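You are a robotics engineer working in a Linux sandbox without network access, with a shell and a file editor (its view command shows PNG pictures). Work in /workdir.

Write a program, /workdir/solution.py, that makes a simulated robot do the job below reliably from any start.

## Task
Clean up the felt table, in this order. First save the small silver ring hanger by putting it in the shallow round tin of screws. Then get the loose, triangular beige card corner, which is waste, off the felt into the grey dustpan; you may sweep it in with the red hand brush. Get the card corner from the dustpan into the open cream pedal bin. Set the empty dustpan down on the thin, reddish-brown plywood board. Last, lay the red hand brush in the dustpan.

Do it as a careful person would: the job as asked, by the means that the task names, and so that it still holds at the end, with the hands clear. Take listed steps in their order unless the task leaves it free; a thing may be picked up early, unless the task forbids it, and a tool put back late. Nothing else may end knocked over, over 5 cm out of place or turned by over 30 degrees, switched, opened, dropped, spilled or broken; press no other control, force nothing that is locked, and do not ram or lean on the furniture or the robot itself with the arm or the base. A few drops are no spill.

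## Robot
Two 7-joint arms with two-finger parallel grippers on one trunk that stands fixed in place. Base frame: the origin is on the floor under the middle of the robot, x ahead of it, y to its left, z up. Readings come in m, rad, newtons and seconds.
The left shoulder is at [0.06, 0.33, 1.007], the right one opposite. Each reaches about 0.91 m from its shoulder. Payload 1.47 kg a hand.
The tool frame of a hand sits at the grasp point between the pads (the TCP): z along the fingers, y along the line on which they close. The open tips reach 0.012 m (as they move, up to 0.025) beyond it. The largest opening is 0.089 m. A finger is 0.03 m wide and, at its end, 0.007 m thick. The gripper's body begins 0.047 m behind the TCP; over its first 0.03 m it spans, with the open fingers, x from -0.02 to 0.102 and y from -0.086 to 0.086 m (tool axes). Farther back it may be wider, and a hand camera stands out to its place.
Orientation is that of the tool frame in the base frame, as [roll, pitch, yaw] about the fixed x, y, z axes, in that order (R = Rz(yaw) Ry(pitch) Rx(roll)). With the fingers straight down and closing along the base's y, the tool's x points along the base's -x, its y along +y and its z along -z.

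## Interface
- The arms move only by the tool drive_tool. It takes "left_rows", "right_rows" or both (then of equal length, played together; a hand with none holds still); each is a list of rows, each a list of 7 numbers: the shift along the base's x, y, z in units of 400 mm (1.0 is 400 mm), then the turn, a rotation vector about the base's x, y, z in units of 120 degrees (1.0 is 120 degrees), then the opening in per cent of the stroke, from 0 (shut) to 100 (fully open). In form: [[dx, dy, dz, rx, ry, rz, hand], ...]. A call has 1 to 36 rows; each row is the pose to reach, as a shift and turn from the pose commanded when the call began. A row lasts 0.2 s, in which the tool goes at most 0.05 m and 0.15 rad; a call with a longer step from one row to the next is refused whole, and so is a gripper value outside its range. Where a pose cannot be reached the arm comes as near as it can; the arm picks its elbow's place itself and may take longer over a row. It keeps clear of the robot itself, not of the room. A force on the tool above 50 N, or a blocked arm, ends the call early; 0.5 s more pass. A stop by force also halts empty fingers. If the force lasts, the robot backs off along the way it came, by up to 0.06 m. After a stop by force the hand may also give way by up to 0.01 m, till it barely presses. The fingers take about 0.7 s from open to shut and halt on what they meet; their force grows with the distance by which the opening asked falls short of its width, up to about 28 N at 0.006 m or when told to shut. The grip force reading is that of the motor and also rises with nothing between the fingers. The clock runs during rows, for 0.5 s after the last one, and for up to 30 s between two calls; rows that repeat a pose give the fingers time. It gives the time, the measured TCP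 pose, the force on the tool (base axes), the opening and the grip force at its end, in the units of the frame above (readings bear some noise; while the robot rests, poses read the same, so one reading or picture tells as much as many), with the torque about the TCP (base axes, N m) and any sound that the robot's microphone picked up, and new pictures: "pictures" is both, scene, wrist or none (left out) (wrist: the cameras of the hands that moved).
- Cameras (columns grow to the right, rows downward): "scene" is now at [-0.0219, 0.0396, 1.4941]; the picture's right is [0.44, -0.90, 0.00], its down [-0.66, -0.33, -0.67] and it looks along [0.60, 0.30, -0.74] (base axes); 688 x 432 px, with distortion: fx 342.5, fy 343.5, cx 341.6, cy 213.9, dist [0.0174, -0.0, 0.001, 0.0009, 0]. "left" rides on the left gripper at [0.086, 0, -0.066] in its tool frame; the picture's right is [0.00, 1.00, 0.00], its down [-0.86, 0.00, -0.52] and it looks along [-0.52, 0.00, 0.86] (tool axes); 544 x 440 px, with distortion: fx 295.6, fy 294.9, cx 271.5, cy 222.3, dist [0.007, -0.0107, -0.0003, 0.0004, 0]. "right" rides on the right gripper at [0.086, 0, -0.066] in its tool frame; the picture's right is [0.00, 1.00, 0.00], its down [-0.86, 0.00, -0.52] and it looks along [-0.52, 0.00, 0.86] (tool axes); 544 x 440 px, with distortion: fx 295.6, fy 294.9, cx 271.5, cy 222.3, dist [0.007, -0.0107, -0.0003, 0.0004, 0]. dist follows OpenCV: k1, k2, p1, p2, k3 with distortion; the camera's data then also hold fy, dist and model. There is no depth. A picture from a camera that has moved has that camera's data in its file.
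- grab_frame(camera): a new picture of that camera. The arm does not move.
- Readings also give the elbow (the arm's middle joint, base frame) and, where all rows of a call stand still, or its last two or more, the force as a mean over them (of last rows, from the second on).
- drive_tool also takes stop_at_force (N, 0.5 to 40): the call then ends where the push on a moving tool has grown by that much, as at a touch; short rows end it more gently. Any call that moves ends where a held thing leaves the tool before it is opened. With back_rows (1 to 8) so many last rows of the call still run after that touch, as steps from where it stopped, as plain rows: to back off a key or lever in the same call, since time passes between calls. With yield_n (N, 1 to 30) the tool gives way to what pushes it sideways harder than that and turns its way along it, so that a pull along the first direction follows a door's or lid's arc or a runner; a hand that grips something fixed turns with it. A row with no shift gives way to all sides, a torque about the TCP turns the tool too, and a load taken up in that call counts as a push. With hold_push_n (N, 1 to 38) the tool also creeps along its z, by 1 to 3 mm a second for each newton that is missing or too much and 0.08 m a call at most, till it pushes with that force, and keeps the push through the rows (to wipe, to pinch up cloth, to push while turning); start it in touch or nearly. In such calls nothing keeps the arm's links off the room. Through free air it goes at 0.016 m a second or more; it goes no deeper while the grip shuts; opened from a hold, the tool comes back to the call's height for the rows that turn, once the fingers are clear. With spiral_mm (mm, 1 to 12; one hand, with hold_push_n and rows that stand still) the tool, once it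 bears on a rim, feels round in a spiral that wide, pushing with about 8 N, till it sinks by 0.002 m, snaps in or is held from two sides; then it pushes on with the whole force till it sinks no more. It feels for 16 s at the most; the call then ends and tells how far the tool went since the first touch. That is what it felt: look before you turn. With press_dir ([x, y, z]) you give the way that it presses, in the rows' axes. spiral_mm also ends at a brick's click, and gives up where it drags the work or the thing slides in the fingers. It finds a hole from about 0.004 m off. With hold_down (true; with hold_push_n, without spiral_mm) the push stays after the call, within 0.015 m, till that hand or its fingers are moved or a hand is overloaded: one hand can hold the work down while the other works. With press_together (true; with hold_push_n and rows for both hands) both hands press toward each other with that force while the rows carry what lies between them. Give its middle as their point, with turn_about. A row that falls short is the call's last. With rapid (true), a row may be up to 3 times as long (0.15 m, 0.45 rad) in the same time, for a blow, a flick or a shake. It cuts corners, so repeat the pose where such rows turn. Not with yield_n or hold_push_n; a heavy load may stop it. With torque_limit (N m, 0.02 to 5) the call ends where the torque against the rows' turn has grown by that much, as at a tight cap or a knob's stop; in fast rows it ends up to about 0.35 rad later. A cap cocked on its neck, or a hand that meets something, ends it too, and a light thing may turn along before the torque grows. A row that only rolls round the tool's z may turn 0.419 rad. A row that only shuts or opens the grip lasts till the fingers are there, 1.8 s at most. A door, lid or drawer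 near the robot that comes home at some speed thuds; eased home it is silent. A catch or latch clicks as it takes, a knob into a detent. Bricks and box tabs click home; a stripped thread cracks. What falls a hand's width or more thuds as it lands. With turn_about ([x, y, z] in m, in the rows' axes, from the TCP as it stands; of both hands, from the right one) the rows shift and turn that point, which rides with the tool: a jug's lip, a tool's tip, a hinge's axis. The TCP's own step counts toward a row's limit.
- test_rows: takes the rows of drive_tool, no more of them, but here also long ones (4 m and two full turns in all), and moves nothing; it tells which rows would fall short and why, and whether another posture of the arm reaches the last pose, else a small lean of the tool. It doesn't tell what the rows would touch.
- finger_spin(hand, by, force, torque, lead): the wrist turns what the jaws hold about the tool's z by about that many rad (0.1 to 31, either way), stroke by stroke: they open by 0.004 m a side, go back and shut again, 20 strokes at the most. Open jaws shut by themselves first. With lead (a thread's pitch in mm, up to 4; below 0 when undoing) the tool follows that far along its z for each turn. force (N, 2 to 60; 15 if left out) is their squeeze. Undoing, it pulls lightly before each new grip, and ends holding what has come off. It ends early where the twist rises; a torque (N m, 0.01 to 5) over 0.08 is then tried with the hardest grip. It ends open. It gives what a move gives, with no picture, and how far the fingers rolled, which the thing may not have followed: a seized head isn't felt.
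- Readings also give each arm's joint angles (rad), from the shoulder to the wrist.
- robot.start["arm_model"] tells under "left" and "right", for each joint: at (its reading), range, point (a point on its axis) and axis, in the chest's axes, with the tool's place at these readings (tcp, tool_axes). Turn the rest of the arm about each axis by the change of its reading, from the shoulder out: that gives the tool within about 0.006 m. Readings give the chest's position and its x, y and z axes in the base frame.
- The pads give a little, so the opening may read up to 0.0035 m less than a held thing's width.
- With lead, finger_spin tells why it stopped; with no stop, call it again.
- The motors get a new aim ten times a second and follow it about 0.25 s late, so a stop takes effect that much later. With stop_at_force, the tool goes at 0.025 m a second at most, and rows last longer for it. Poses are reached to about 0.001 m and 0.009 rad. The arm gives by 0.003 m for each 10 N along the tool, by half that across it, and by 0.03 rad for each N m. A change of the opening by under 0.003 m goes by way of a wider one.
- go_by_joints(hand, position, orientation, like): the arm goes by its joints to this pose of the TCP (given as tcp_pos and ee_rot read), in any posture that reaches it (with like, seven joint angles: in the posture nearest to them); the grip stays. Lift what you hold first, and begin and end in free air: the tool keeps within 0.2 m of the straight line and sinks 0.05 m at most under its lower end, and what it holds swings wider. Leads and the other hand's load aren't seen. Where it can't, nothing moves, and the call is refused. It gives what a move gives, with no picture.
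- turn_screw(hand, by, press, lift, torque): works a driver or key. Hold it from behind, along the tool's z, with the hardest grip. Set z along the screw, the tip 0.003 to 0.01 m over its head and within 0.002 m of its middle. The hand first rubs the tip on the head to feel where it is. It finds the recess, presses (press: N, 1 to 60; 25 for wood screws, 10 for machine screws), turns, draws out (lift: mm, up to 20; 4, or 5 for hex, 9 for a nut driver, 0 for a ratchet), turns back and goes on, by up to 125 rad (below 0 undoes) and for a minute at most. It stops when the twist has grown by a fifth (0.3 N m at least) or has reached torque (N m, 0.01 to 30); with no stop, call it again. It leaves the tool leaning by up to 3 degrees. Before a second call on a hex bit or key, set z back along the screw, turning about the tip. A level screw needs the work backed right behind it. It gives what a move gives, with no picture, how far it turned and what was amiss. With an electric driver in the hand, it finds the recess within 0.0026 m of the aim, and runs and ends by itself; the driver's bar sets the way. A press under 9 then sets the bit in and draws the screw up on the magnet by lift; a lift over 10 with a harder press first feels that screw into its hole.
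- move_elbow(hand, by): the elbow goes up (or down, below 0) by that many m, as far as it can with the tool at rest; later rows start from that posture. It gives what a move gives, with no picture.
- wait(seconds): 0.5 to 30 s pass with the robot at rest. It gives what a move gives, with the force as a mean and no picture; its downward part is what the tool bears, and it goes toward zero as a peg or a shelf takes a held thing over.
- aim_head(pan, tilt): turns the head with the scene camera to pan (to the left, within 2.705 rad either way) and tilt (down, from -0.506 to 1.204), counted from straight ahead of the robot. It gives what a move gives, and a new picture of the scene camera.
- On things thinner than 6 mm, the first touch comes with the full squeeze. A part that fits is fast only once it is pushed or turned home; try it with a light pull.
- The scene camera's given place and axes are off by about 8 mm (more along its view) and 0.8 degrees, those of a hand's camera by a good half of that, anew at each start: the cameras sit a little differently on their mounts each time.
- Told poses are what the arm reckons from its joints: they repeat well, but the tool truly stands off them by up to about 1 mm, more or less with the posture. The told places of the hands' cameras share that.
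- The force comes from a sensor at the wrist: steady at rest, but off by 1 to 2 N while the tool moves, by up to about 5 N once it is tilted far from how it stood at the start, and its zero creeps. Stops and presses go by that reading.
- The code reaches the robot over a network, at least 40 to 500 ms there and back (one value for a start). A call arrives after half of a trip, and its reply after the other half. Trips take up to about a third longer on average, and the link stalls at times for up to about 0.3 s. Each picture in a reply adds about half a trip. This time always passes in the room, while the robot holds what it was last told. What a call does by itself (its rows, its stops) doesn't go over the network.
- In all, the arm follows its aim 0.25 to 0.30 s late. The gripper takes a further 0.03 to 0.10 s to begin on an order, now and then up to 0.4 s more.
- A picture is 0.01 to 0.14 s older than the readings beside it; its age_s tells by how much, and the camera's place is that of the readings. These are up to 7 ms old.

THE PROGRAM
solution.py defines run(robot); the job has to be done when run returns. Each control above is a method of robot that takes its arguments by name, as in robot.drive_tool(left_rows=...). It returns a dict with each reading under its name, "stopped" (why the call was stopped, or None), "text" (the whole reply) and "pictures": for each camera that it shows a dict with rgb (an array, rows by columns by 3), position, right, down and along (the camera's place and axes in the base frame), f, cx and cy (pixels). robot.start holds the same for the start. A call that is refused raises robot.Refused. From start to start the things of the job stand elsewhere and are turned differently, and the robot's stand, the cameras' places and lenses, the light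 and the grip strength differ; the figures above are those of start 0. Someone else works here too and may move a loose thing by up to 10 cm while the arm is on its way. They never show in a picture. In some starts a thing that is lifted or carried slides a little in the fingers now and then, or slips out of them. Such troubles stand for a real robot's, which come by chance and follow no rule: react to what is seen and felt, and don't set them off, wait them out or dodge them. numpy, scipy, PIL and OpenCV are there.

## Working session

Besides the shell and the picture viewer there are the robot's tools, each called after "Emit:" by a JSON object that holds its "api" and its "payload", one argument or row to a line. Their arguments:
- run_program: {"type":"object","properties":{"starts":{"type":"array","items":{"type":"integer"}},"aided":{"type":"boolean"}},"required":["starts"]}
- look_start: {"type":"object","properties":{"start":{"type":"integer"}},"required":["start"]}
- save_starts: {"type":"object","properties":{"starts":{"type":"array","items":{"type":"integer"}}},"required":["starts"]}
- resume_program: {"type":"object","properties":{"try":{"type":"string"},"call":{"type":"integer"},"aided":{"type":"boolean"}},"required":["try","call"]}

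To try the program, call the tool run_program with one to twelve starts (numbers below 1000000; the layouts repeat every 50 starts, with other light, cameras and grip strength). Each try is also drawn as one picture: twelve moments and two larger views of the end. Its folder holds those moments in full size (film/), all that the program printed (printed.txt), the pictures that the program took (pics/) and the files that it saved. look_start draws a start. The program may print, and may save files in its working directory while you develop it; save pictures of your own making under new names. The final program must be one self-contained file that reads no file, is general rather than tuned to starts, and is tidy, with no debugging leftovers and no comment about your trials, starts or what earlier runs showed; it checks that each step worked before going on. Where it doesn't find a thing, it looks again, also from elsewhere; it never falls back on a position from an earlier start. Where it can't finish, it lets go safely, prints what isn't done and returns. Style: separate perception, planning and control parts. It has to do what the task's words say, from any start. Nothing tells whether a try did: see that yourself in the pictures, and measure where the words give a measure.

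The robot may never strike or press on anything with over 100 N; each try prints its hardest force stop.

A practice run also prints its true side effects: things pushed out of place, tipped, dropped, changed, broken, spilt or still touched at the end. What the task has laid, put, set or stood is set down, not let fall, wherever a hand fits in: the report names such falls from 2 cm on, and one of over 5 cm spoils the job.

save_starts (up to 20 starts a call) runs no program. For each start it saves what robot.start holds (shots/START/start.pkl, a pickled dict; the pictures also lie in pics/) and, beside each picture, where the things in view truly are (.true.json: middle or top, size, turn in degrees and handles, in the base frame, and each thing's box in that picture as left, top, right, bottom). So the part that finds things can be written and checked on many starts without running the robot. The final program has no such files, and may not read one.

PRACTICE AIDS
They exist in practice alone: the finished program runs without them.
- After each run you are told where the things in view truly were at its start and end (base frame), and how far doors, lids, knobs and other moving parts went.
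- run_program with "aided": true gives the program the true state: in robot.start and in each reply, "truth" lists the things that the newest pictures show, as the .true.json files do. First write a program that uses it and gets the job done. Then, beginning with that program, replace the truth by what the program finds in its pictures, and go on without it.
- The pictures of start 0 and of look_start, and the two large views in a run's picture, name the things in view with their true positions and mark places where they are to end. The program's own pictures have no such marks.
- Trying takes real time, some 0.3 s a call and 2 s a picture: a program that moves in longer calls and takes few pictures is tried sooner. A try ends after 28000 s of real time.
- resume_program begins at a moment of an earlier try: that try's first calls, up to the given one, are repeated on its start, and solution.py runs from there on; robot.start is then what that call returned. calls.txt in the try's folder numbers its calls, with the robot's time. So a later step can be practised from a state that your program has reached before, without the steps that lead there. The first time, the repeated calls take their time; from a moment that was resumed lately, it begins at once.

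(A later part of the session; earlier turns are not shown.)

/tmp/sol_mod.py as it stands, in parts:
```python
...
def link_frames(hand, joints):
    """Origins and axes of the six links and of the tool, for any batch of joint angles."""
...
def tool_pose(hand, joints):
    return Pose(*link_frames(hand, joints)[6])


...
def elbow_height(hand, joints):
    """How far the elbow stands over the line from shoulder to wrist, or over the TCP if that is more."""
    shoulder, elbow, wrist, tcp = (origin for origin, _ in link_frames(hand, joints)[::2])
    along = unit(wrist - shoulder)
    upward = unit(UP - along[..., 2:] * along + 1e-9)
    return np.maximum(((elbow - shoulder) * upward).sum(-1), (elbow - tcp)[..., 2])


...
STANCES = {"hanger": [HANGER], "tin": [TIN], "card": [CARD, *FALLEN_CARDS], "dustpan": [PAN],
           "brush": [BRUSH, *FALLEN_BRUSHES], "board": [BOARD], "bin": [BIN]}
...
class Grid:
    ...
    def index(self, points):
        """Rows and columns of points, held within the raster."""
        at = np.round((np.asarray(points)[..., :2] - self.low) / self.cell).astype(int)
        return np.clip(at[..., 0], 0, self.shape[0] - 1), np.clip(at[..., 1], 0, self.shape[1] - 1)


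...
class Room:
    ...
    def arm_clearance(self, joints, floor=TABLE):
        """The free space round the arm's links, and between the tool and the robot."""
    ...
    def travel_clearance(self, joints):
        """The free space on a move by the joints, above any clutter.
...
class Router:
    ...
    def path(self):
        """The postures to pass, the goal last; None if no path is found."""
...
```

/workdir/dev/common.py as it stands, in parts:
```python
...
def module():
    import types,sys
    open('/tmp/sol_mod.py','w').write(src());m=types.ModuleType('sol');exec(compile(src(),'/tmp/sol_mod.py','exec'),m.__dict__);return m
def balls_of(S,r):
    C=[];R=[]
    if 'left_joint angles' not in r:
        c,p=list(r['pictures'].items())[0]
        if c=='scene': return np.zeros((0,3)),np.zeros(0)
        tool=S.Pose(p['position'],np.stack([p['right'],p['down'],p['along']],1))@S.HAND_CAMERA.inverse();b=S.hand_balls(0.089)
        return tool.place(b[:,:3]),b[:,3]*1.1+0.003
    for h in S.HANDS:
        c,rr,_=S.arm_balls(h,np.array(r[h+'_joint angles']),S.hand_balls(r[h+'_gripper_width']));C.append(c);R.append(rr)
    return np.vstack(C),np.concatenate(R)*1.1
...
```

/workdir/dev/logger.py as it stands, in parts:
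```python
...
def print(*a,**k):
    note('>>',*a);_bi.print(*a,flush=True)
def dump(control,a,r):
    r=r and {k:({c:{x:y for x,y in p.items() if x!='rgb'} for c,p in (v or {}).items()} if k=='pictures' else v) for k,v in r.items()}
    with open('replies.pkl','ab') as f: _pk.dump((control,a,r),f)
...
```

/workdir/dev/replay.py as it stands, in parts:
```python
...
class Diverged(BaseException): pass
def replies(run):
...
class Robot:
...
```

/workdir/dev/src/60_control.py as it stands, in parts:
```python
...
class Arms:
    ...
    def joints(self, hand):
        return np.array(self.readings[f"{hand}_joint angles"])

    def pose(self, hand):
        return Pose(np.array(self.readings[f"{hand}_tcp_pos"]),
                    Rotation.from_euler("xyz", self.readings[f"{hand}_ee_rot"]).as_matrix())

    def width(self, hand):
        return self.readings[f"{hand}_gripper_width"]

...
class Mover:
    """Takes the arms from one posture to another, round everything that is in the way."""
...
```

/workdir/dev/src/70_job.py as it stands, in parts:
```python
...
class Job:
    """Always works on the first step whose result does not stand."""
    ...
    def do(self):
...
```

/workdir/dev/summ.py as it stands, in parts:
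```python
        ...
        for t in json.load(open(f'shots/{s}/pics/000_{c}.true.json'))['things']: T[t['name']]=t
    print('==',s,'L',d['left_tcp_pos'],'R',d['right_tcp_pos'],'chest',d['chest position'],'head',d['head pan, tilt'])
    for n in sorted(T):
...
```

Emit:
{"api": "run_program", "payload": {
  "starts": [64,70,74,75,76,77,78,79,80,81,82,83],
  "aided": true
}}

```text
start 64: the program ran to its end; ended at 212 s after 129 calls; force stops 0; side effects: none; picture: runs/029_start64/film.png
truly, at the start (base frame, m): picture hanger middle [0.489, 0.48, 0.807], turned 0.0 degrees; screw tin middle [0.442, 0.097, 0.807], turned -27.0 degrees; card corner middle [0.401, -0.086, 0.813], turned -57.0 degrees; dustpan middle [0.37, 0.388, 0.832], turned -90.0 degrees; pedal bin middle [0.335, 0.726, 0.972], turned -172.0 degrees; plywood backing board middle [0.773, 0.507, 0.802], turned -106.0 degrees; hand brush middle [0.82, 0.846, 0.839], turned -155.0 degrees; pedal bin lid middle [0.356, 0.58, 1.274], turned to 94.0 degrees (shut 0.0, open 94.0)
truly, at the end (base frame, m): picture hanger middle [0.446, 0.097, 0.813], turned -85.0 degrees; screw tin middle [0.442, 0.097, 0.807], turned -27.0 degrees; dustpan middle [0.775, 0.506, 0.836], turned 74.0 degrees; pedal bin middle [0.335, 0.726, 0.972], turned -172.0 degrees; plywood backing board middle [0.773, 0.507, 0.802], turned -106.0 degrees; hand brush middle [0.833, 0.527, 0.846], turned 165.0 degrees; pedal bin lid middle [0.356, 0.58, 1.274], turned to 94.0 degrees (shut 0.0, open 94.0)
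truly, parts that move: pedal bin lid turns from 0 (shut) to 94 (open) degrees: 94 at the start, 94 to 94 on the way, 94 at the end; stapler handle turns from 0 (shut) to 8 (open) degrees: -0 at the start, -0 to -0 on the way, -0 at the end; stapler base turns from 170 (shut) to 0 (open) degrees: 0.2 at the start, 0.2 to 0.2 on the way, 0.2 at the end; pedal turns from 0 (shut) to 6 (open) degrees: -0 at the start, -0 to -0 on the way, -0 at the end
The table is cleaned up.

start 70: the program ran to its end; ended at 233 s after 142 calls; force stops 0; side effects: none; picture: runs/029_start70/film.png
truly, at the start (base frame, m): picture hanger middle [0.489, 0.28, 0.807], turned 0.0 degrees; screw tin middle [0.541, -0.061, 0.807], turned 125.0 degrees; card corner middle [0.369, -0.226, 0.813], turned -81.0 degrees; dustpan middle [0.37, 0.188, 0.832], turned -90.0 degrees; pedal bin middle [0.283, 0.567, 0.972], turned 87.0 degrees; plywood backing board middle [0.7, 0.25, 0.802], turned -90.0 degrees; hand brush middle [0.673, 0.553, 0.839], turned -167.0 degrees; pedal bin lid middle [0.135, 0.576, 1.274], turned to 94.0 degrees (shut 0.0, open 94.0)
truly, at the end (base frame, m): picture hanger middle [0.542, -0.058, 0.811], turned -23.0 degrees; screw tin middle [0.541, -0.061, 0.807], turned 125.0 degrees; dustpan middle [0.692, 0.253, 0.836], turned 93.0 degrees; pedal bin middle [0.283, 0.567, 0.972], turned 87.0 degrees; plywood backing board middle [0.7, 0.25, 0.802], turned -90.0 degrees; hand brush middle [0.677, 0.273, 0.846], turned 48.0 degrees; pedal bin lid middle [0.135, 0.576, 1.274], turned to 94.0 degrees (shut 0.0, open 94.0); pedal middle [0.433, 0.558, 0.839], turned to -0.0 degrees (shut 0.0, open 6.0)
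truly, parts that move: pedal bin lid turns from 0 (shut) to 94 (open) degrees: 94 at the start, 94 to 94 on the way, 94 at the end; pedal turns from 0 (shut) to 6 (open) degrees: -0 at the start, -0 to -0 on the way, -0 at the end; stapler base turns from 170 (shut) to 0 (open) degrees: 0.2 at the start, 0.2 to 0.2 on the way, 0.2 at the end; stapler handle turns from 0 (shut) to 8 (open) degrees: -0 at the start, -0 to -0 on the way, -0 at the end
The table is cleaned up.

start 74: the program ran to its end; ended at 187 s after 125 calls; force stops 0; side effects: none; picture: runs/029_start74/film.png
truly, at the start (base frame, m): picture hanger middle [0.539, 0.33, 0.807], turned 0.0 degrees; screw tin middle [0.545, -0.106, 0.807], turned -69.0 degrees; card corner middle [0.402, -0.234, 0.813], turned 179.0 degrees; dustpan middle [0.42, 0.238, 0.832], turned -90.0 degrees; pedal bin middle [0.321, 0.604, 0.972], turned 91.0 degrees; plywood backing board middle [0.75, 0.3, 0.802], turned -90.0 degrees; hand brush middle [0.668, 0.6, 0.839], turned -151.0 degrees; pedal bin lid middle [0.173, 0.602, 1.274], turned to 94.0 degrees (shut 0.0, open 94.0)
truly, at the end (base frame, m): picture hanger middle [0.552, -0.11, 0.813], turned -55.0 degrees; screw tin middle [0.545, -0.106, 0.807], turned -69.0 degrees; dustpan middle [0.751, 0.304, 0.836], turned 91.0 degrees; pedal bin middle [0.321, 0.604, 0.972], turned 91.0 degrees; plywood backing board middle [0.75, 0.3, 0.802], turned -90.0 degrees; hand brush middle [0.768, 0.323, 0.846], turned 136.0 degrees; pedal bin lid middle [0.173, 0.602, 1.274], turned to 94.0 degrees (shut 0.0, open 94.0)
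truly, parts that move: pedal bin lid turns from 0 (shut) to 94 (open) degrees: 94 at the start, 94 to 94 on the way, 94 at the end; pedal turns from 0 (shut) to 6 (open) degrees: -0 at the start, -0 to -0 on the way, -0 at the end; stapler base turns from 170 (shut) to 0 (open) degrees: 0.2 at the start, 0.2 to 0.2 on the way, 0.2 at the end; stapler handle turns from 0 (shut) to 8 (open) degrees: -0 at the start, -0 to -0 on the way, -0 at the end
The table is cleaned up.

start 75: the program ran to its end; ended at 465 s after 144 calls; force stops 0; side effects: none; picture: runs/029_start75/film.png
truly, at the start (base frame, m): picture hanger middle [0.489, 0.28, 0.807], turned 0.0 degrees; screw tin middle [0.546, -0.163, 0.807], turned 5.0 degrees; card corner middle [0.278, -0.228, 0.813], turned 7.0 degrees; dustpan middle [0.37, 0.188, 0.832], turned -90.0 degrees; pedal bin middle [0.283, 0.531, 0.972], turned 91.0 degrees; plywood backing board middle [0.7, 0.25, 0.802], turned -90.0 degrees; hand brush middle [0.682, 0.583, 0.839], turned 137.0 degrees; pedal bin lid middle [0.135, 0.529, 1.274], turned to 94.0 degrees (shut 0.0, open 94.0)
truly, at the end (base frame, m): screw tin middle [0.546, -0.163, 0.807], turned 5.0 degrees; dustpan middle [0.699, 0.254, 0.836], turned 90.0 degrees; pedal bin middle [0.283, 0.531, 0.972], turned 91.0 degrees; plywood backing board middle [0.7, 0.25, 0.802], turned -90.0 degrees; hand brush middle [0.682, 0.583, 0.839], turned 137.0 degrees; pedal middle [0.433, 0.533, 0.839], turned to -0.0 degrees (shut 0.0, open 6.0); cardboard strip middle [0.67, -0.043, 0.801], turned -90.0 degrees; stapler base middle [0.897, 0.057, 0.802], turned to 0.2 degrees (shut 170.0, open 0.0); rag middle [0.809, -0.046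, 0.825], its own corners [[0.789, -0.004, 0.803], [0.896, 0.018, 0.809], [0.874, -0.139, 0.842], [0.759, -0.071, 0.8]], 42% lying open
truly, parts that move: pedal bin lid turns from 0 (shut) to 94 (open) degrees: 94 at the start, 94 to 94 on the way, 94 at the end; pedal turns from 0 (shut) to 6 (open) degrees: -0 at the start, -0 to -0 on the way, -0 at the end; stapler base turns from 170 (shut) to 0 (open) degrees: 0.2 at the start, 0.2 to 0.2 on the way, 0.2 at the end; stapler handle turns from 0 (shut) to 8 (open) degrees: -0 at the start, -0 to -0 on the way, -0 at the end
Trying again: no free way for the arm.
Trying again: no free way for the arm.
Trying again: no free way for the arm.
Trying again: no free way for the arm.
Trying again: no free way for the arm.
Trying again: no free way for the arm.
Trying again: no free way for the arm.
Trying again: no free way for the arm.
Trying again: no free way for the arm.
Trying again: no free way for the arm.
Trying again: no free way for the arm.
Trying again: no free way for the arm.
Trying again: no free way for the arm.
Trying again: no free way for the arm.
Trying again: no free way for the arm.
Trying again: no free way for the arm.
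Trying again: no free way for the arm.
Stopping: no free way for the arm, and too much has gone wrong.
Not done: lay the brush in the dustpan.

start 76: the program ran to its end; ended at 242 s after 143 calls; force stops 0; side effects: none; picture: runs/029_start76/film.png
truly, at the start (base frame, m): picture hanger middle [0.489, 0.38, 0.807], turned 0.0 degrees; screw tin middle [0.482, -0.033, 0.807], turned -19.0 degrees; card corner middle [0.382, -0.156, 0.813], turned -48.0 degrees; dustpan middle [0.37, 0.288, 0.832], turned -90.0 degrees; pedal bin middle [0.387, 0.668, 0.972], turned -102.0 degrees; plywood backing board middle [0.788, 0.427, 0.802], turned -12.0 degrees; hand brush middle [0.766, 0.733, 0.839], turned -23.0 degrees
truly, at the end (base frame, m): picture hanger middle [0.485, -0.031, 0.811], turned -63.0 degrees; screw tin middle [0.482, -0.033, 0.807], turned -19.0 degrees; dustpan middle [0.784, 0.426, 0.836], turned 169.0 degrees; pedal bin middle [0.387, 0.668, 0.972], turned -102.0 degrees; plywood backing board middle [0.788, 0.427, 0.802], turned -12.0 degrees; hand brush middle [0.772, 0.447, 0.846], turned -146.0 degrees; pedal bin lid middle [0.532, 0.637, 1.274], turned to 94.0 degrees (shut 0.0, open 94.0); pedal middle [0.24, 0.699, 0.839], turned to -0.0 degrees (shut 0.0, open 6.0)
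truly, parts that move: stapler base turns from 170 (shut) to 0 (open) degrees: 0.2 at the start, 0.2 to 0.2 on the way, 0.2 at the end; pedal turns from 0 (shut) to 6 (open) degrees: -0 at the start, -0 to -0 on the way, -0 at the end; pedal bin lid turns from 0 (shut) to 94 (open) degrees: 94 at the start, 94 to 94 on the way, 94 at the end; stapler handle turns from 0 (shut) to 8 (open) degrees: -0 at the start, -0 to -0 on the way, -0 at the end
The table is cleaned up.

start 77: the program ran to its end; ended at 204 s after 126 calls; force stops 0; side effects: none; picture: runs/029_start77/film.png
truly, at the start (base frame, m): picture hanger middle [0.489, 0.48, 0.807], turned 0.0 degrees; screw tin middle [0.479, 0.075, 0.807], turned -117.0 degrees; card corner middle [0.214, -0.147, 0.813], turned -161.0 degrees; dustpan middle [0.37, 0.388, 0.832], turned -90.0 degrees; pedal bin middle [0.371, 0.769, 0.972], turned 106.0 degrees; plywood backing board middle [0.7, 0.45, 0.802], turned -90.0 degrees; hand brush middle [0.692, 0.837, 0.839], turned -24.0 degrees
truly, at the end (base frame, m): screw tin middle [0.479, 0.075, 0.807], turned -117.0 degrees; dustpan middle [0.701, 0.452, 0.836], turned 90.0 degrees; pedal bin middle [0.371, 0.769, 0.972], turned 106.0 degrees; plywood backing board middle [0.7, 0.45, 0.802], turned -90.0 degrees; hand brush middle [0.669, 0.491, 0.847], turned 30.0 degrees; pedal bin lid middle [0.229, 0.727, 1.274], turned to 94.0 degrees (shut 0.0, open 94.0)
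truly, parts that move: stapler handle turns from 0 (shut) to 8 (open) degrees: -0 at the start, -0 to -0 on the way, -0 at the end; stapler base turns from 170 (shut) to 0 (open) degrees: 0.2 at the start, 0.2 to 0.2 on the way, 0.2 at the end; pedal turns from 0 (shut) to 6 (open) degrees: -0 at the start, -0 to -0 on the way, -0 at the end; pedal bin lid turns from 0 (shut) to 94 (open) degrees: 94 at the start, 94 to 94 on the way, 94 at the end
The table is cleaned up.

start 78: the program ran to its end; ended at 210 s after 136 calls; force stops 0; side effects: none; picture: runs/029_start78/film.png
truly, at the start (base frame, m): picture hanger middle [0.489, 0.33, 0.807], turned 0.0 degrees; screw tin middle [0.501, -0.107, 0.807], turned -8.0 degrees; card corner middle [0.233, 0.012, 0.813], turned -104.0 degrees; dustpan middle [0.37, 0.238, 0.832], turned -90.0 degrees; pedal bin middle [0.333, 0.618, 0.972], turned 83.0 degrees; plywood backing board middle [0.719, 0.311, 0.802], turned -79.0 degrees; hand brush middle [0.674, 0.587, 0.839], turned 172.0 degrees; pedal bin lid middle [0.186, 0.637, 1.274], turned to 94.0 degrees (shut 0.0, open 94.0)
truly, at the end (base frame, m): picture hanger middle [0.505, -0.108, 0.812], turned -66.0 degrees; screw tin middle [0.501, -0.107, 0.807], turned -8.0 degrees; dustpan middle [0.714, 0.312, 0.836], turned 103.0 degrees; pedal bin middle [0.333, 0.618, 0.972], turned 83.0 degrees; plywood backing board middle [0.719, 0.311, 0.802], turned -79.0 degrees; hand brush middle [0.691, 0.324, 0.846], turned 57.0 degrees; pedal bin lid middle [0.186, 0.637, 1.274], turned to 94.0 degrees (shut 0.0, open 94.0)
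truly, parts that move: pedal bin lid turns from 0 (shut) to 94 (open) degrees: 94 at the start, 94 to 94 on the way, 94 at the end; pedal turns from 0 (shut) to 6 (open) degrees: -0 at the start, -0 to -0 on the way, -0 at the end; stapler base turns from 170 (shut) to 0 (open) degrees: 0.2 at the start, 0.2 to 0.2 on the way, 0.2 at the end; stapler handle turns from 0 (shut) to 8 (open) degrees: -0 at the start, -0 to -0 on the way, -0 at the end
The table is cleaned up.

start 79: the program ran to its end; ended at 241 s after 136 calls; force stops 0; side effects: none; picture: runs/029_start79/film.png
truly, at the start (base frame, m): picture hanger middle [0.489, 0.28, 0.807], turned 0.0 degrees; screw tin middle [0.465, -0.076, 0.807], turned 53.0 degrees; card corner middle [0.336, -0.224, 0.813], turned -113.0 degrees; dustpan middle [0.37, 0.188, 0.832], turned -90.0 degrees; pedal bin middle [0.364, 0.584, 0.972], turned -86.0 degrees; plywood backing board middle [0.7, 0.25, 0.802], turned -90.0 degrees; hand brush middle [0.662, 0.588, 0.839], turned -45.0 degrees
truly, at the end (base frame, m): picture hanger middle [0.463, -0.073, 0.811], turned -5.0 degrees; screw tin middle [0.465, -0.076, 0.807], turned 53.0 degrees; dustpan middle [0.697, 0.251, 0.836], turned 90.0 degrees; pedal bin middle [0.364, 0.584, 0.972], turned -86.0 degrees; plywood backing board middle [0.7, 0.25, 0.802], turned -90.0 degrees; hand brush middle [0.732, 0.282, 0.846], turned 150.0 degrees; pedal bin lid middle [0.512, 0.595, 1.274], turned to 94.0 degrees (shut 0.0, open 94.0); pedal middle [0.214, 0.573, 0.839], turned to -0.0 degrees (shut 0.0, open 6.0)
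truly, parts that move: pedal turns from 0 (shut) to 6 (open) degrees: -0 at the start, -0 to -0 on the way, -0 at the end; stapler base turns from 170 (shut) to 0 (open) degrees: 0.2 at the start, 0.2 to 0.2 on the way, 0.2 at the end; stapler handle turns from 0 (shut) to 8 (open) degrees: -0 at the start, -0 to -0 on the way, -0 at the end; pedal bin lid turns from 0 (shut) to 94 (open) degrees: 94 at the start, 94 to 94 on the way, 94 at the end
The table is cleaned up.

start 80: the program ran to its end; ended at 223 s after 143 calls; force stops 0; side effects: none; picture: runs/029_start80/film.png
truly, at the start (base frame, m): picture hanger middle [0.489, 0.33, 0.807], turned 0.0 degrees; screw tin middle [0.562, -0.019, 0.807], turned -79.0 degrees; card corner middle [0.229, -0.015, 0.813], turned -177.0 degrees; dustpan middle [0.37, 0.238, 0.832], turned -90.0 degrees; pedal bin middle [0.283, 0.604, 0.972], turned -100.0 degrees; plywood backing board middle [0.774, 0.342, 0.802], turned -180.0 degrees; hand brush middle [0.628, 0.549, 0.839], turned 3.0 degrees; pedal bin lid middle [0.429, 0.579, 1.274], turned to 94.0 degrees (shut 0.0, open 94.0)
truly, at the end (base frame, m): picture hanger middle [0.566, -0.019, 0.812], turned -49.0 degrees; screw tin middle [0.562, -0.019, 0.807], turned -79.0 degrees; dustpan middle [0.777, 0.341, 0.836], turned -180.0 degrees; pedal bin middle [0.283, 0.604, 0.972], turned -100.0 degrees; plywood backing board middle [0.774, 0.342, 0.802], turned -180.0 degrees; hand brush middle [0.76, 0.357, 0.846], turned -135.0 degrees; pedal bin lid middle [0.429, 0.579, 1.274], turned to 94.0 degrees (shut 0.0, open 94.0); pedal middle [0.135, 0.629, 0.839], turned to -0.0 degrees (shut 0.0, open 6.0)
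truly, parts that move: pedal bin lid turns from 0 (shut) to 94 (open) degrees: 94 at the start, 94 to 94 on the way, 94 at the end; stapler base turns from 170 (shut) to 0 (open) degrees: 0.2 at the start, 0.2 to 0.2 on the way, 0.2 at the end; pedal turns from 0 (shut) to 6 (open) degrees: -0 at the start, -0 to -0 on the way, -0 at the end; stapler handle turns from 0 (shut) to 8 (open) degrees: -0 at the start, -0 to -0 on the way, -0 at the end
Trying again: something has moved.
The table is cleaned up.

start 81: the program ran to its end; ended at 243 s after 163 calls; force stops 0; side effects: none; picture: runs/029_start81/film.png
truly, at the start (base frame, m): picture hanger middle [0.489, 0.38, 0.807], turned 0.0 degrees; screw tin middle [0.562, -0.032, 0.807], turned -23.0 degrees; card corner middle [0.248, -0.146, 0.813], turned 100.0 degrees; dustpan middle [0.37, 0.287, 0.832], turned -90.0 degrees; pedal bin middle [0.34, 0.61, 0.972], turned 0.0 degrees; plywood backing board middle [0.875, 0.459, 0.802], turned -3.0 degrees
truly, at the end (base frame, m): picture hanger middle [0.568, -0.036, 0.813], turned -68.0 degrees; screw tin middle [0.562, -0.032, 0.807], turned -23.0 degrees; dustpan middle [0.869, 0.458, 0.836], turned 178.0 degrees; pedal bin middle [0.34, 0.61, 0.972], turned 0.0 degrees; plywood backing board middle [0.875, 0.459, 0.802], turned -3.0 degrees; hand brush middle [0.845, 0.478, 0.846], turned -137.0 degrees; pedal bin lid middle [0.34, 0.758, 1.274], turned to 94.0 degrees (shut 0.0, open 94.0)
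truly, parts that move: pedal turns from 0 (shut) to 6 (open) degrees: -0 at the start, -0 to -0 on the way, -0 at the end; stapler base turns from 170 (shut) to 0 (open) degrees: 0.1 at the start, 0.1 to 0.1 on the way, 0.1 at the end; stapler handle turns from 0 (shut) to 8 (open) degrees: -0 at the start, -0 to -0 on the way, -0 at the end; pedal bin lid turns from 0 (shut) to 94 (open) degrees: 94 at the start, 94 to 94 on the way, 94 at the end
The table is cleaned up.

start 82: the program ran to its end; ended at 202 s after 133 calls; force stops 0; side effects: none; picture: runs/029_start82/film.png
truly, at the start (base frame, m): picture hanger middle [0.489, 0.28, 0.807], turned 0.0 degrees; screw tin middle [0.538, -0.153, 0.807], turned -5.0 degrees; card corner middle [0.42, -0.038, 0.813], turned -28.0 degrees; dustpan middle [0.37, 0.188, 0.832], turned -90.0 degrees; pedal bin middle [0.3, 0.507, 0.972], turned -2.0 degrees; plywood backing board middle [0.764, 0.288, 0.802], turned 78.0 degrees; hand brush middle [0.908, 0.598, 0.839], turned 160.0 degrees; pedal bin lid middle [0.304, 0.655, 1.274], turned to 94.0 degrees (shut 0.0, open 94.0)
truly, at the end (base frame, m): picture hanger middle [0.538, -0.147, 0.813], turned 4.0 degrees; screw tin middle [0.538, -0.153, 0.807], turned -5.0 degrees; dustpan middle [0.764, 0.29, 0.836], turned 78.0 degrees; pedal bin middle [0.3, 0.507, 0.972], turned -2.0 degrees; plywood backing board middle [0.764, 0.288, 0.802], turned 78.0 degrees; hand brush middle [0.805, 0.308, 0.847], turned 124.0 degrees; pedal bin lid middle [0.304, 0.655, 1.274], turned to 94.0 degrees (shut 0.0, open 94.0); pedal middle [0.296, 0.357, 0.839], turned to -0.0 degrees (shut 0.0, open 6.0)
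truly, parts that move: pedal bin lid turns from 0 (shut) to 94 (open) degrees: 94 at the start, 94 to 94 on the way, 94 at the end; pedal turns from 0 (shut) to 6 (open) degrees: -0 at the start, -0 to -0 on the way, -0 at the end; stapler handle turns from 0 (shut) to 8 (open) degrees: -0 at the start, -0 to -0 on the way, -0 at the end; stapler base turns from 170 (shut) to 0 (open) degrees: 0.2 at the start, 0.2 to 0.2 on the way, 0.2 at the end
The table is cleaned up.

start 83: the program ran to its end; ended at 289 s after 161 calls; force stops 0; side effects: none; picture: runs/029_start83/film.png
truly, at the start (base frame, m): picture hanger middle [0.489, 0.38, 0.807], turned 0.0 degrees; screw tin middle [0.484, 0.007, 0.807], turned 22.0 degrees; card corner middle [0.403, -0.223, 0.813], turned 44.0 degrees; dustpan middle [0.37, 0.288, 0.832], turned -90.0 degrees; pedal bin middle [0.311, 0.668, 0.972], turned -26.0 degrees; plywood backing board middle [0.7, 0.35, 0.802], turned -90.0 degrees; hand brush middle [0.804, 0.658, 0.839], turned -23.0 degrees
truly, at the end (base frame, m): picture hanger middle [0.486, 0.01, 0.811], turned -35.0 degrees; screw tin middle [0.484, 0.007, 0.807], turned 22.0 degrees; dustpan middle [0.7, 0.35, 0.836], turned 90.0 degrees; pedal bin middle [0.311, 0.668, 0.972], turned -26.0 degrees; plywood backing board middle [0.7, 0.35, 0.802], turned -90.0 degrees; hand brush middle [0.668, 0.408, 0.847], turned 27.0 degrees; pedal bin lid middle [0.376, 0.801, 1.274], turned to 94.0 degrees (shut 0.0, open 94.0); pedal middle [0.245, 0.533, 0.839], turned to -0.0 degrees (shut 0.0, open 6.0)
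truly, parts that move: pedal turns from 0 (shut) to 6 (open) degrees: -0 at the start, -0 to -0 on the way, -0 at the end; stapler base turns from 170 (shut) to 0 (open) degrees: 0.2 at the start, 0.2 to 0.2 on the way, 0.2 at the end; stapler handle turns from 0 (shut) to 8 (open) degrees: -0 at the start, -0 to -0 on the way, -0 at the end; pedal bin lid turns from 0 (shut) to 94 (open) degrees: 94 at the start, 94 to 94 on the way, 94 at the end
Trying again: the brush slipped out of the fingers.
Trying again: the brush is not where it was.
The table is cleaned up.
```

```bash
cd /workdir; grep survey runs/029_start75/log.txt | cut -c1-250; sed -n '/put dustpan board/,$p' runs/029_start75/log.txt | head -64 | cut -c1-200; python3 dev/verdict.py 029; cat dev/troute.py
```

```text
survey ['bin 2/1', 'dustpan 2/0', 'board 2/-1', 'card 2/0', 'tin 3/-0', 'brush 6/1', 'hanger 1/-3'] [Wall(normal=array([ 0.   ,  0.992, -0.13 ]), offset=np.float64(0.6399641061903353))] (array([1., 0., 0.]), np.float64(0.16000000000000023))
===== put dustpan board
  route 2 0.03 [0.062 0.038] 0.2s
111  196.0 go_by l p[0.522 0.155 0.972] w0.0029 g25 F[-0.2  0.  -2.2]  [dustpan (0.42, 0.223, 0.956, -111.0, 10) rel[ 0.025 -0.121 -0.003]]
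112  198.1 go_by l p[0.546 0.145 0.991] w0.0029 g25 F[-0.1  0.  -2.2]  [dustpan (0.479, 0.249, 0.976, -133.0, 18) rel[ 0.025 -0.122 -0.004]]
113  199.5 go_by l p[0.553 0.172 0.982] w0.0032 g25 F[-0.2 -0.1 -2. ]  [dustpan (0.539, 0.295, 0.981, -161.0, 20) rel[ 0.024 -0.121 -0.004]]
114  201.0 go_by l p[0.56  0.199 0.972] w0.0032 g26 F[-0.2  0.  -2.2]  [dustpan (0.603, 0.315, 0.985, 170.0, 19) rel[ 0.024 -0.121 -0.004]]
115  202.4 go_by l p[0.567 0.226 0.965] w0.0029 g25 F[-0.3  0.1 -2.2]  [dustpan (0.657, 0.309, 0.983, 142.0, 14) rel[ 0.024 -0.122 -0.003]]
116  203.9 go_by l p[0.573 0.253 0.959] w0.0029 g25 F[-0.2  0.  -2. ]  [dustpan (0.691, 0.285, 0.971, 116.0, 8) rel[ 0.025 -0.121 -0.003]]
117  205.4 go_by l p[0.578 0.28  0.953] w0.0029 g25 F[-0.2  0.3 -2. ]  [dustpan (0.699, 0.255, 0.95, 90.0, 1) rel[ 0.024 -0.121 -0.003]]
118    0.0 grab_ left [dustpan (0.698, 0.253, 0.95, 90.0, 1)]
  find board NO
119  207.4 aim_h  [dustpan (0.698, 0.255, 0.95, 90.0, 1)]
  find board NO
120  209.3 drive l p[0.577 0.279 0.878] w0.0032 g25 F[ 0.   0.2 -1.9]  [dustpan (0.698, 0.253, 0.875, 89.0, 1) rel[ 0.024 -0.121 -0.003]]
121    0.0 grab_ left
  find board NO
122  210.9 aim_h 
  find board NO
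123  214.0 drive l p[0.578 0.28  0.837] w0.0029 g26 F[-0.2  0.2 -2. ] STOP stopped in row 3 (left hand): the force on the tool changed by as much as was asked; the commanded pose now li [dustpan (0.69
124  215.5 drive l p[0.578 0.279 0.837] w0.0177 g0 F[-0.3  0.3  0.1] 
125  217.6 drive l p[0.578 0.279 0.954] w0.0177 g0 F[-0.2  0.2  0.2] 
===== look dustpan None
126    0.0 grab_ left
  find dustpan 4/-0
  transfer left c1.4 g0.3 x0.04 lean 15 roll 0 1.0s
===== take brush None
127  220.3 drive l p[0.578 0.279 0.954] w0.0608 g0 F[-0.3  0.1  0.2] 
  route None 0.03 [0.041 0.046] 5.0s
  route None 0.015 [0.041 0.046] 5.6s
  route None 0.0075 [0.041 0.046] 5.4s
>> Trying again: no free way for the arm.
  transfer left c1.4 g0.3 x0.04 lean 15 roll 0 0.8s
===== take brush None
128  237.9 drive l p[0.578 0.279 0.954] w0.0608 g0 F[-0.3  0.2  0.3] 
  route None 0.03 [0.041 0.043] 4.8s
  route None 0.015 [0.041 0.043] 5.4s
  route None 0.0075 [0.041 0.043] 4.4s
>> Trying again: no free way for the arm.
  transfer left c1.5 g0.3 x0.07 lean 15 roll 0 0.9s
===== take brush None
129  254.3 drive l p[0.578 0.279 0.954] w0.0608 g0 F[-0.3  0.3  0.1] 
  route None 0.03 [0.041 0.067] 4.9s
  route None 0.015 [0.041 0.067] 5.1s
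  route None 0.0075 [0.041 0.067] 5.2s
>> Trying again: no free way for the arm.
  transfer left c1.5 g0.3 x0.07 lean 15 roll 0 0.9s
===== take brush None
130  271.3 drive l p[0.578 0.279 0.954] w0.0608 g0 F[-0.4  0.2  0.1] 
  route None 0.03 [0.041 0.067] 4.1s
  route None 0.015 [0.041 0.067] 5.1s
  route None 0.0075 [0.041 0.067] 4.7s
>> Trying again: no free way for the arm.
  transfer left c1.6 g0.3 x0.04 lean 12 roll 12 1.0s
===== take brush None
131  287.3 drive l p[0.578 0.279 0.954] w0.0648 g0 F[-0.3  0.2  0. ] 
  route None 0.03 [0.041 0.05 ] 3.9s
  route None 0.015 [0.041 0.05 ] 3.9s
  route None 0.0075 [0.041 0.05 ] 4.0s
>> Trying again: no free way for the arm.
  transfer left c1.5 g0.3 x0.03 lean 19 roll -12 0.7s
===== take brush None
132  300.7 drive l p[0.578 0.279 0.954] w0.0648 g0 F[-0.5  0.3  0. ] 
  route None 0.03 [0.041 0.041] 3.5s
  route None 0.015 [0.041 0.041] 3.7s
029_start64 hang(4 2 z13 y-58 t50) card(2 -47 z37 y-141 t0) dust(0 2 z36 y-180 t0) brus(36 -50 z46 y91 t0)
029_start70 hang(2 -3 z11 y-148 t2) card(15 -44 z37 y-96 t0) dust(-3 -8 z36 y-177 t0) brus(21 14 z46 y-45 t0)
029_start74 hang(6 5 z13 y14 t50) card(4 -45 z37 y-138 t0) dust(-4 1 z36 y-179 t0) brus(19 -17 z46 y45 t0)
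029_start75 hang(7 3 z13 y8 t50) card(51 -26 z37 y-83 t0) dust(-4 -1 z36 y-180 t0) brus(329 17 z39 y47 t0)
029_start76 hang(2 3 z11 y-44 t2) card(-24 -33 z37 y168 t0) dust(-4 -2 z36 y-179 t0) brus(16 -18 z46 y45 t0)
029_start77 hang(-5 6 z13 y85 t50) card(22 -45 z37 y-127 t0) dust(-2 1 z36 y-180 t0) brus(39 32 z47 y-60 t1)
029_start78 hang(4 -0 z12 y-58 t12) card(-52 -65 z37 y162 t0) dust(-2 -5 z36 y-178 t0) brus(17 20 z46 y-46 t0)
029_start79 hang(1 3 z11 y-58 t2) card(-9 -29 z37 y78 t0) dust(-1 -3 z36 y-180 t0) brus(31 -35 z46 y60 t1)
029_start80 hang(1 4 z12 y30 t9) card(-3 1 z37 y79 t0) dust(-3 1 z36 y0 t0) brus(17 -16 z46 y45 t0)
029_start81 hang(7 -1 z13 y-45 t50) card(-26 -9 z37 y103 t0) dust(-6 -1 z36 y-179 t0) brus(25 -19 z46 y45 t1)
029_start82 hang(-1 6 z13 y9 t20) card(-34 -40 z37 y2 t0) dust(2 0 z36 y0 t0) brus(26 -36 z47 y46 t5)
029_start83 hang(3 2 z11 y-57 t2) card(-63 -40 z37 y128 t0) dust(0 0 z36 y-180 t0) brus(58 32 z47 y-63 t0)
"router benchmark: troute.py [seeds]"
import sys,time;sys.path.insert(0,'/workdir/dev')
from common import *
S=module();seeds=int(sys.argv[1]) if len(sys.argv)>1 else 3
tot=0;fails=0;n=0;cost=0;tt=0
for f in sorted(glob.glob('/workdir/dev/routes/*.pkl')):
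    for k,d in enumerate(pickle.load(open(f,'rb'))):
        things={n_:S.Thing(S.STANCES[n_][i],S.Pose(p,R)) for n_,(i,p,R) in d['things'].items()}
        load=d['load'] and S.Load(S.STANCES[d['load'][0]][d['load'][1]],S.Pose(*d['load'][2:]))
        pl=S.Planner(things,[S.Wall(*w) for w in d['walls']],d['front'],d['joints'])
        room=pl.room(d['hand'],d['width']+(0.02 if load else 0),load);start=d['joints'][d['hand']]
        r=S.Router(room,start,d['goal'],S.TRAVEL_MARGIN,[],np.random.default_rng(0))
        if r.free(start,d['goal']): continue
        out=[]
        for seed in range(seeds):
            t=time.process_time();p=S.Router(room,start,d['goal'],S.TRAVEL_MARGIN,[],np.random.default_rng(seed)).path();t=time.process_time()-t;tt+=t;n+=1
            if p is None: fails+=1;out.append('None %.1fs'%t)
            else:
                L=sum(abs(b-a).max() for a,b in zip([start]+p,p));cost+=L;out.append('%d:%.1f %.1fs'%(len(p),L,t))
        if any('None' in o for o in out) or len(sys.argv)>2: print(os.path.basename(f)[:-4],k,d['hand'][0],d['load'] and d['load'][0],r.end_clearance.round(3),'direct %.1f'%abs(start-d['goal']).max(),out,flush=True)
print('problems',n,'fails',fails,'mean length %.2f'%(cost/(n-fails)),'mean time %.2f'%(tt/n))
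```

```bash
cd /workdir/dev; cat > /tmp/t75.py <<'E'
import sys;sys.path.insert(0,'/workdir/dev')
from replay import *
np.set_printoptions(precision=2,suppress=True,linewidth=200)
S=module();robot=Robot('029_start75');job=S.Job(robot)
t0=S.Mover.travel
def travel(s,hand,goal):
    if robot.k>=108: 
        q=s.arms.joints(hand);print(robot.k,hand,'from',q,'to',goal,'elbow',S.link_frames(hand,q)[2][0],S.link_frames(hand,goal)[2][0],'tcp',S.tool_pose(hand,goal).p)
    if robot.k>=127:
        pickle.dump(dict(things={n:(S.STANCES[n].index(t.shape),t.pose.p,t.pose.R) for n,t in s.eyes.things.items()},walls=[tuple(w) for w in s.eyes.walls],front=s.eyes.front,joints={h:s.arms.joints(h) for h in S.HANDS},hand=hand,goal=goal,width=s.arms.width(hand),load=None),open('/tmp/r75.pkl','wb'))
        room=s.room(hand);way=np.linspace(q,goal,15);print(room.travel_clearance(way),room.arm_clearance(way),S.elbow_height(hand,way));print(s.arms.joints('right'));raise Diverged()
    t0(s,hand,goal)
S.Mover.travel=travel
try: job.do()
except Diverged as e: print(e.args)
E
OMP_NUM_THREADS=1 timeout 400 python3 /tmp/t75.py; grep -n "dq" ../runs/029_start75/log.txt | cut -c1-200
```

```text
110 left from [-1.43 -0.83  1.35  2.1   1.07  1.46  1.16] to [-1.79 -0.92  1.57  1.79  0.69  1.34 -1.93] elbow [0.08 0.12 1.21] [0.16 0.11 1.18] tcp [0.58 0.28 0.95]
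127 left from [-1.79 -0.87  1.61  1.79  0.63  1.31 -1.9 ] to [ 0.27  1.31 -1.82  1.18  1.69  1.92  1.52] elbow [0.16 0.12 1.2 ] [0.34 0.3  1.1 ] tcp [0.68 0.54 0.98]
[ 0.04  0.05  0.06  0.04 -0.01 -0.05 -0.07 -0.07 -0.07 -0.07 -0.07 -0.05 -0.03 -0.    0.05] [ 0.04  0.05  0.06  0.04 -0.01 -0.05 -0.07 -0.07 -0.07 -0.07 -0.07 -0.05 -0.03 -0.    0.05] [0.24 0.17 0.14 0.17 0.18 0.18 0.17 0.17 0.16 0.16 0.19 0.19 0.18 0.15 0.12]
[ 0.77  0.74 -2.54  1.59  0.47  2.14  0.93]
()
```

View /workdir/runs/029_start75/film.png

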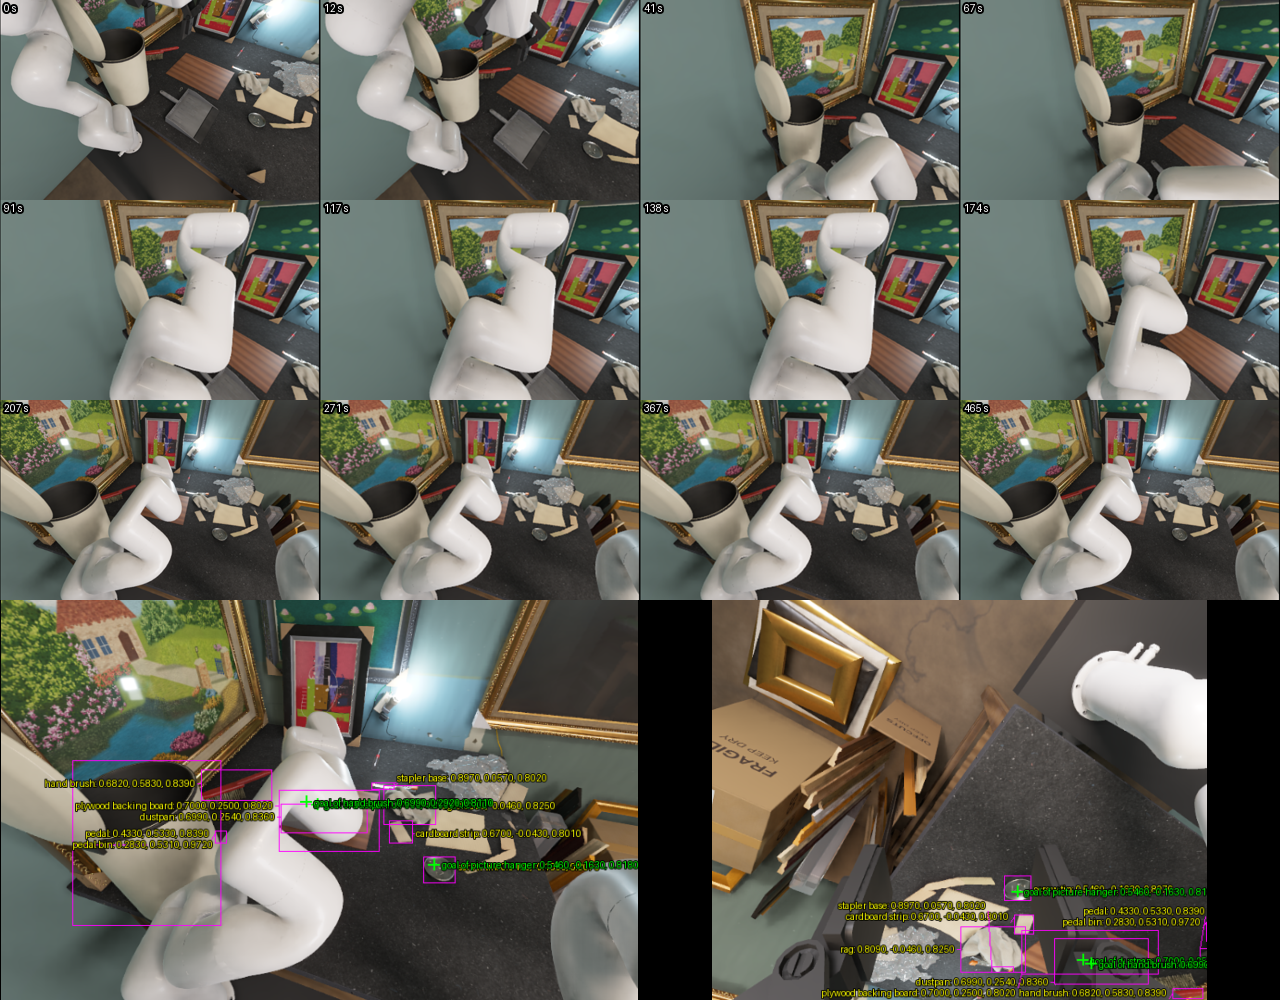

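```bash
cd /workdir/dev; python3 - <<'E'
from replay import *
np.set_printoptions(precision=2,suppress=True,linewidth=200)
S=module();last=None
for k,(c,a,r) in enumerate(replies('029_start75')[:128]):
    if r and 'left_joint angles' in r:
        q=np.array(r['left_joint angles'])
        if last is None or abs(q-last).max()>.35: print(k,c[:5],q,np.array(r['left_tcp_pos']));last=q
E
grep -n "=====\|route\|vantage" ../runs/029_start75/log.txt | head -40
```

```text
0 start [ 0.7  -0.46 -0.06  1.28 -0.04  2.32 -2.52] [0.22 0.23 1.34]
9 go_by [ 0.28 -0.52  0.28  1.34  0.14  2.17 -2.39] [0.2  0.15 1.34]
10 go_by [-0.17 -0.57  0.65  1.4   0.31  2.02 -2.27] [0.22 0.06 1.3 ]
11 go_by [-0.65 -0.61  1.03  1.46  0.48  1.86 -2.15] [ 0.3  -0.01  1.22]
12 go_by [-1.17 -0.69  1.42  1.51  0.69  1.72 -2.06] [ 0.41 -0.03  1.1 ]
15 go_by [-1.3  -0.75  1.38  1.72  0.75  1.61 -1.57] [0.47 0.06 1.04]
16 go_by [-1.42 -0.82  1.36  1.93  0.81  1.49 -1.09] [0.5  0.17 0.99]
17 go_by [-1.55 -0.88  1.33  2.14  0.87  1.38 -0.61] [0.49 0.28 0.94]
24 go_by [-1.58 -0.96  1.48  1.8   0.9   1.38 -0.24] [0.57 0.16 0.97]
26 go_by [-1.65 -1.11  1.75  1.13  0.98  1.37  0.41] [ 0.55 -0.16  0.96]
35 go_by [-1.53 -0.87  1.34  1.38  0.76  1.6   0.65] [0.55 0.07 1.14]
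37 go_by [-1.14 -0.59  0.75  1.53  0.44  1.99  1.04] [0.39 0.26 1.24]
81 go_by [-1.04 -0.58  0.76  1.81  0.34  1.84  1.49] [0.4  0.29 1.16]
82 go_by [-0.84 -0.48  0.95  2.02  0.28  1.57  1.97] [0.41 0.22 1.05]
83 go_by [-0.65 -0.39  1.15  2.23  0.21  1.31  2.44] [0.37 0.14 0.95]
87 drive [-1.14 -0.28  1.74  2.38  0.18  0.95  2.51] [0.37 0.14 0.83]
89 drive [-0.64 -0.38  1.16  2.22  0.2   1.31  2.44] [0.37 0.14 0.95]
90 go_by [-0.99 -0.44  1.04  1.98  0.17  1.45  2.14] [0.46 0.27 1.05]
91 go_by [-1.36 -0.52  0.94  1.74  0.16  1.58  1.83] [0.46 0.41 1.17]
92 go_by [-1.73 -0.59  0.86  1.5   0.14  1.74  1.52] [0.39 0.52 1.27]
97 drive [-1.69 -0.69  0.77  1.97  0.2   1.71  1.59] [0.31 0.53 1.13]
99 drive [-1.8  -0.49  0.83  1.48  0.09  2.01  1.63] [0.31 0.53 1.24]
103 go_by [-1.54 -0.81  1.17  1.84  0.64  1.73  1.37] [0.47 0.27 1.06]
104 go_by [-1.43 -0.83  1.35  2.1   1.06  1.47  1.15] [0.49 0.16 0.95]
112 go_by [-1.51 -0.87  1.4   1.88  0.99  1.42  0.48] [0.55 0.15 0.99]
113 go_by [-1.56 -0.87  1.44  1.86  0.92  1.4   0.  ] [0.55 0.17 0.98]
114 go_by [-1.62 -0.87  1.48  1.84  0.85  1.38 -0.47] [0.56 0.2  0.97]
115 go_by [-1.68 -0.87  1.52  1.82  0.78  1.36 -0.95] [0.57 0.23 0.97]
116 go_by [-1.74 -0.87  1.57  1.81  0.7   1.34 -1.42] [0.57 0.25 0.96]
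117 go_by [-1.79 -0.88  1.6   1.79  0.64  1.31 -1.9 ] [0.58 0.28 0.95]
24:===== take hanger None
37:===== put hanger tin
49:===== look hanger None
54:===== take card None
55:  route 2 0.03 [0.049 0.065] 0.2s
59:  route 2 0.03 [0.06  0.065] 0.3s
69:  route 2 0.03 [0.08  0.077] 0.4s
72:  route 3 0.03 [0.08  0.077] 0.5s
74:  route 3 0.03 [0.063 0.077] 0.4s
76:  route 5 0.03 [0.045 0.077] 0.6s
81:  route 3 0.03 [0.08  0.077] 0.4s
95:===== put card dustpan
96:  route 2 0.03 [0.042 0.068] 0.3s
109:===== look card None
113:===== take card None
130:===== put card bin
131:  route 2 0.03 [0.061 0.037] 0.2s
144:===== look card None
149:===== take dustpan None
151:  route 2 0.03 [0.038 0.061] 0.2s
163:===== put dustpan board
164:  route 2 0.03 [0.062 0.038] 0.2s
184:===== look dustpan None
188:===== take brush None
190:  route None 0.03 [0.041 0.046] 5.0s
191:  route None 0.015 [0.041 0.046] 5.6s
192:  route None 0.0075 [0.041 0.046] 5.4s
195:===== take brush None
197:  route None 0.03 [0.041 0.043] 4.8s
198:  route None 0.015 [0.041 0.043] 5.4s
199:  route None 0.0075 [0.041 0.043] 4.4s
202:===== take brush None
204:  route None 0.03 [0.041 0.067] 4.9s
205:  route None 0.015 [0.041 0.067] 5.1s
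206:  route None 0.0075 [0.041 0.067] 5.2s
209:===== take brush None
211:  route None 0.03 [0.041 0.067] 4.1s
212:  route None 0.015 [0.041 0.067] 5.1s
213:  route None 0.0075 [0.041 0.067] 4.7s
216:===== take brush None
```

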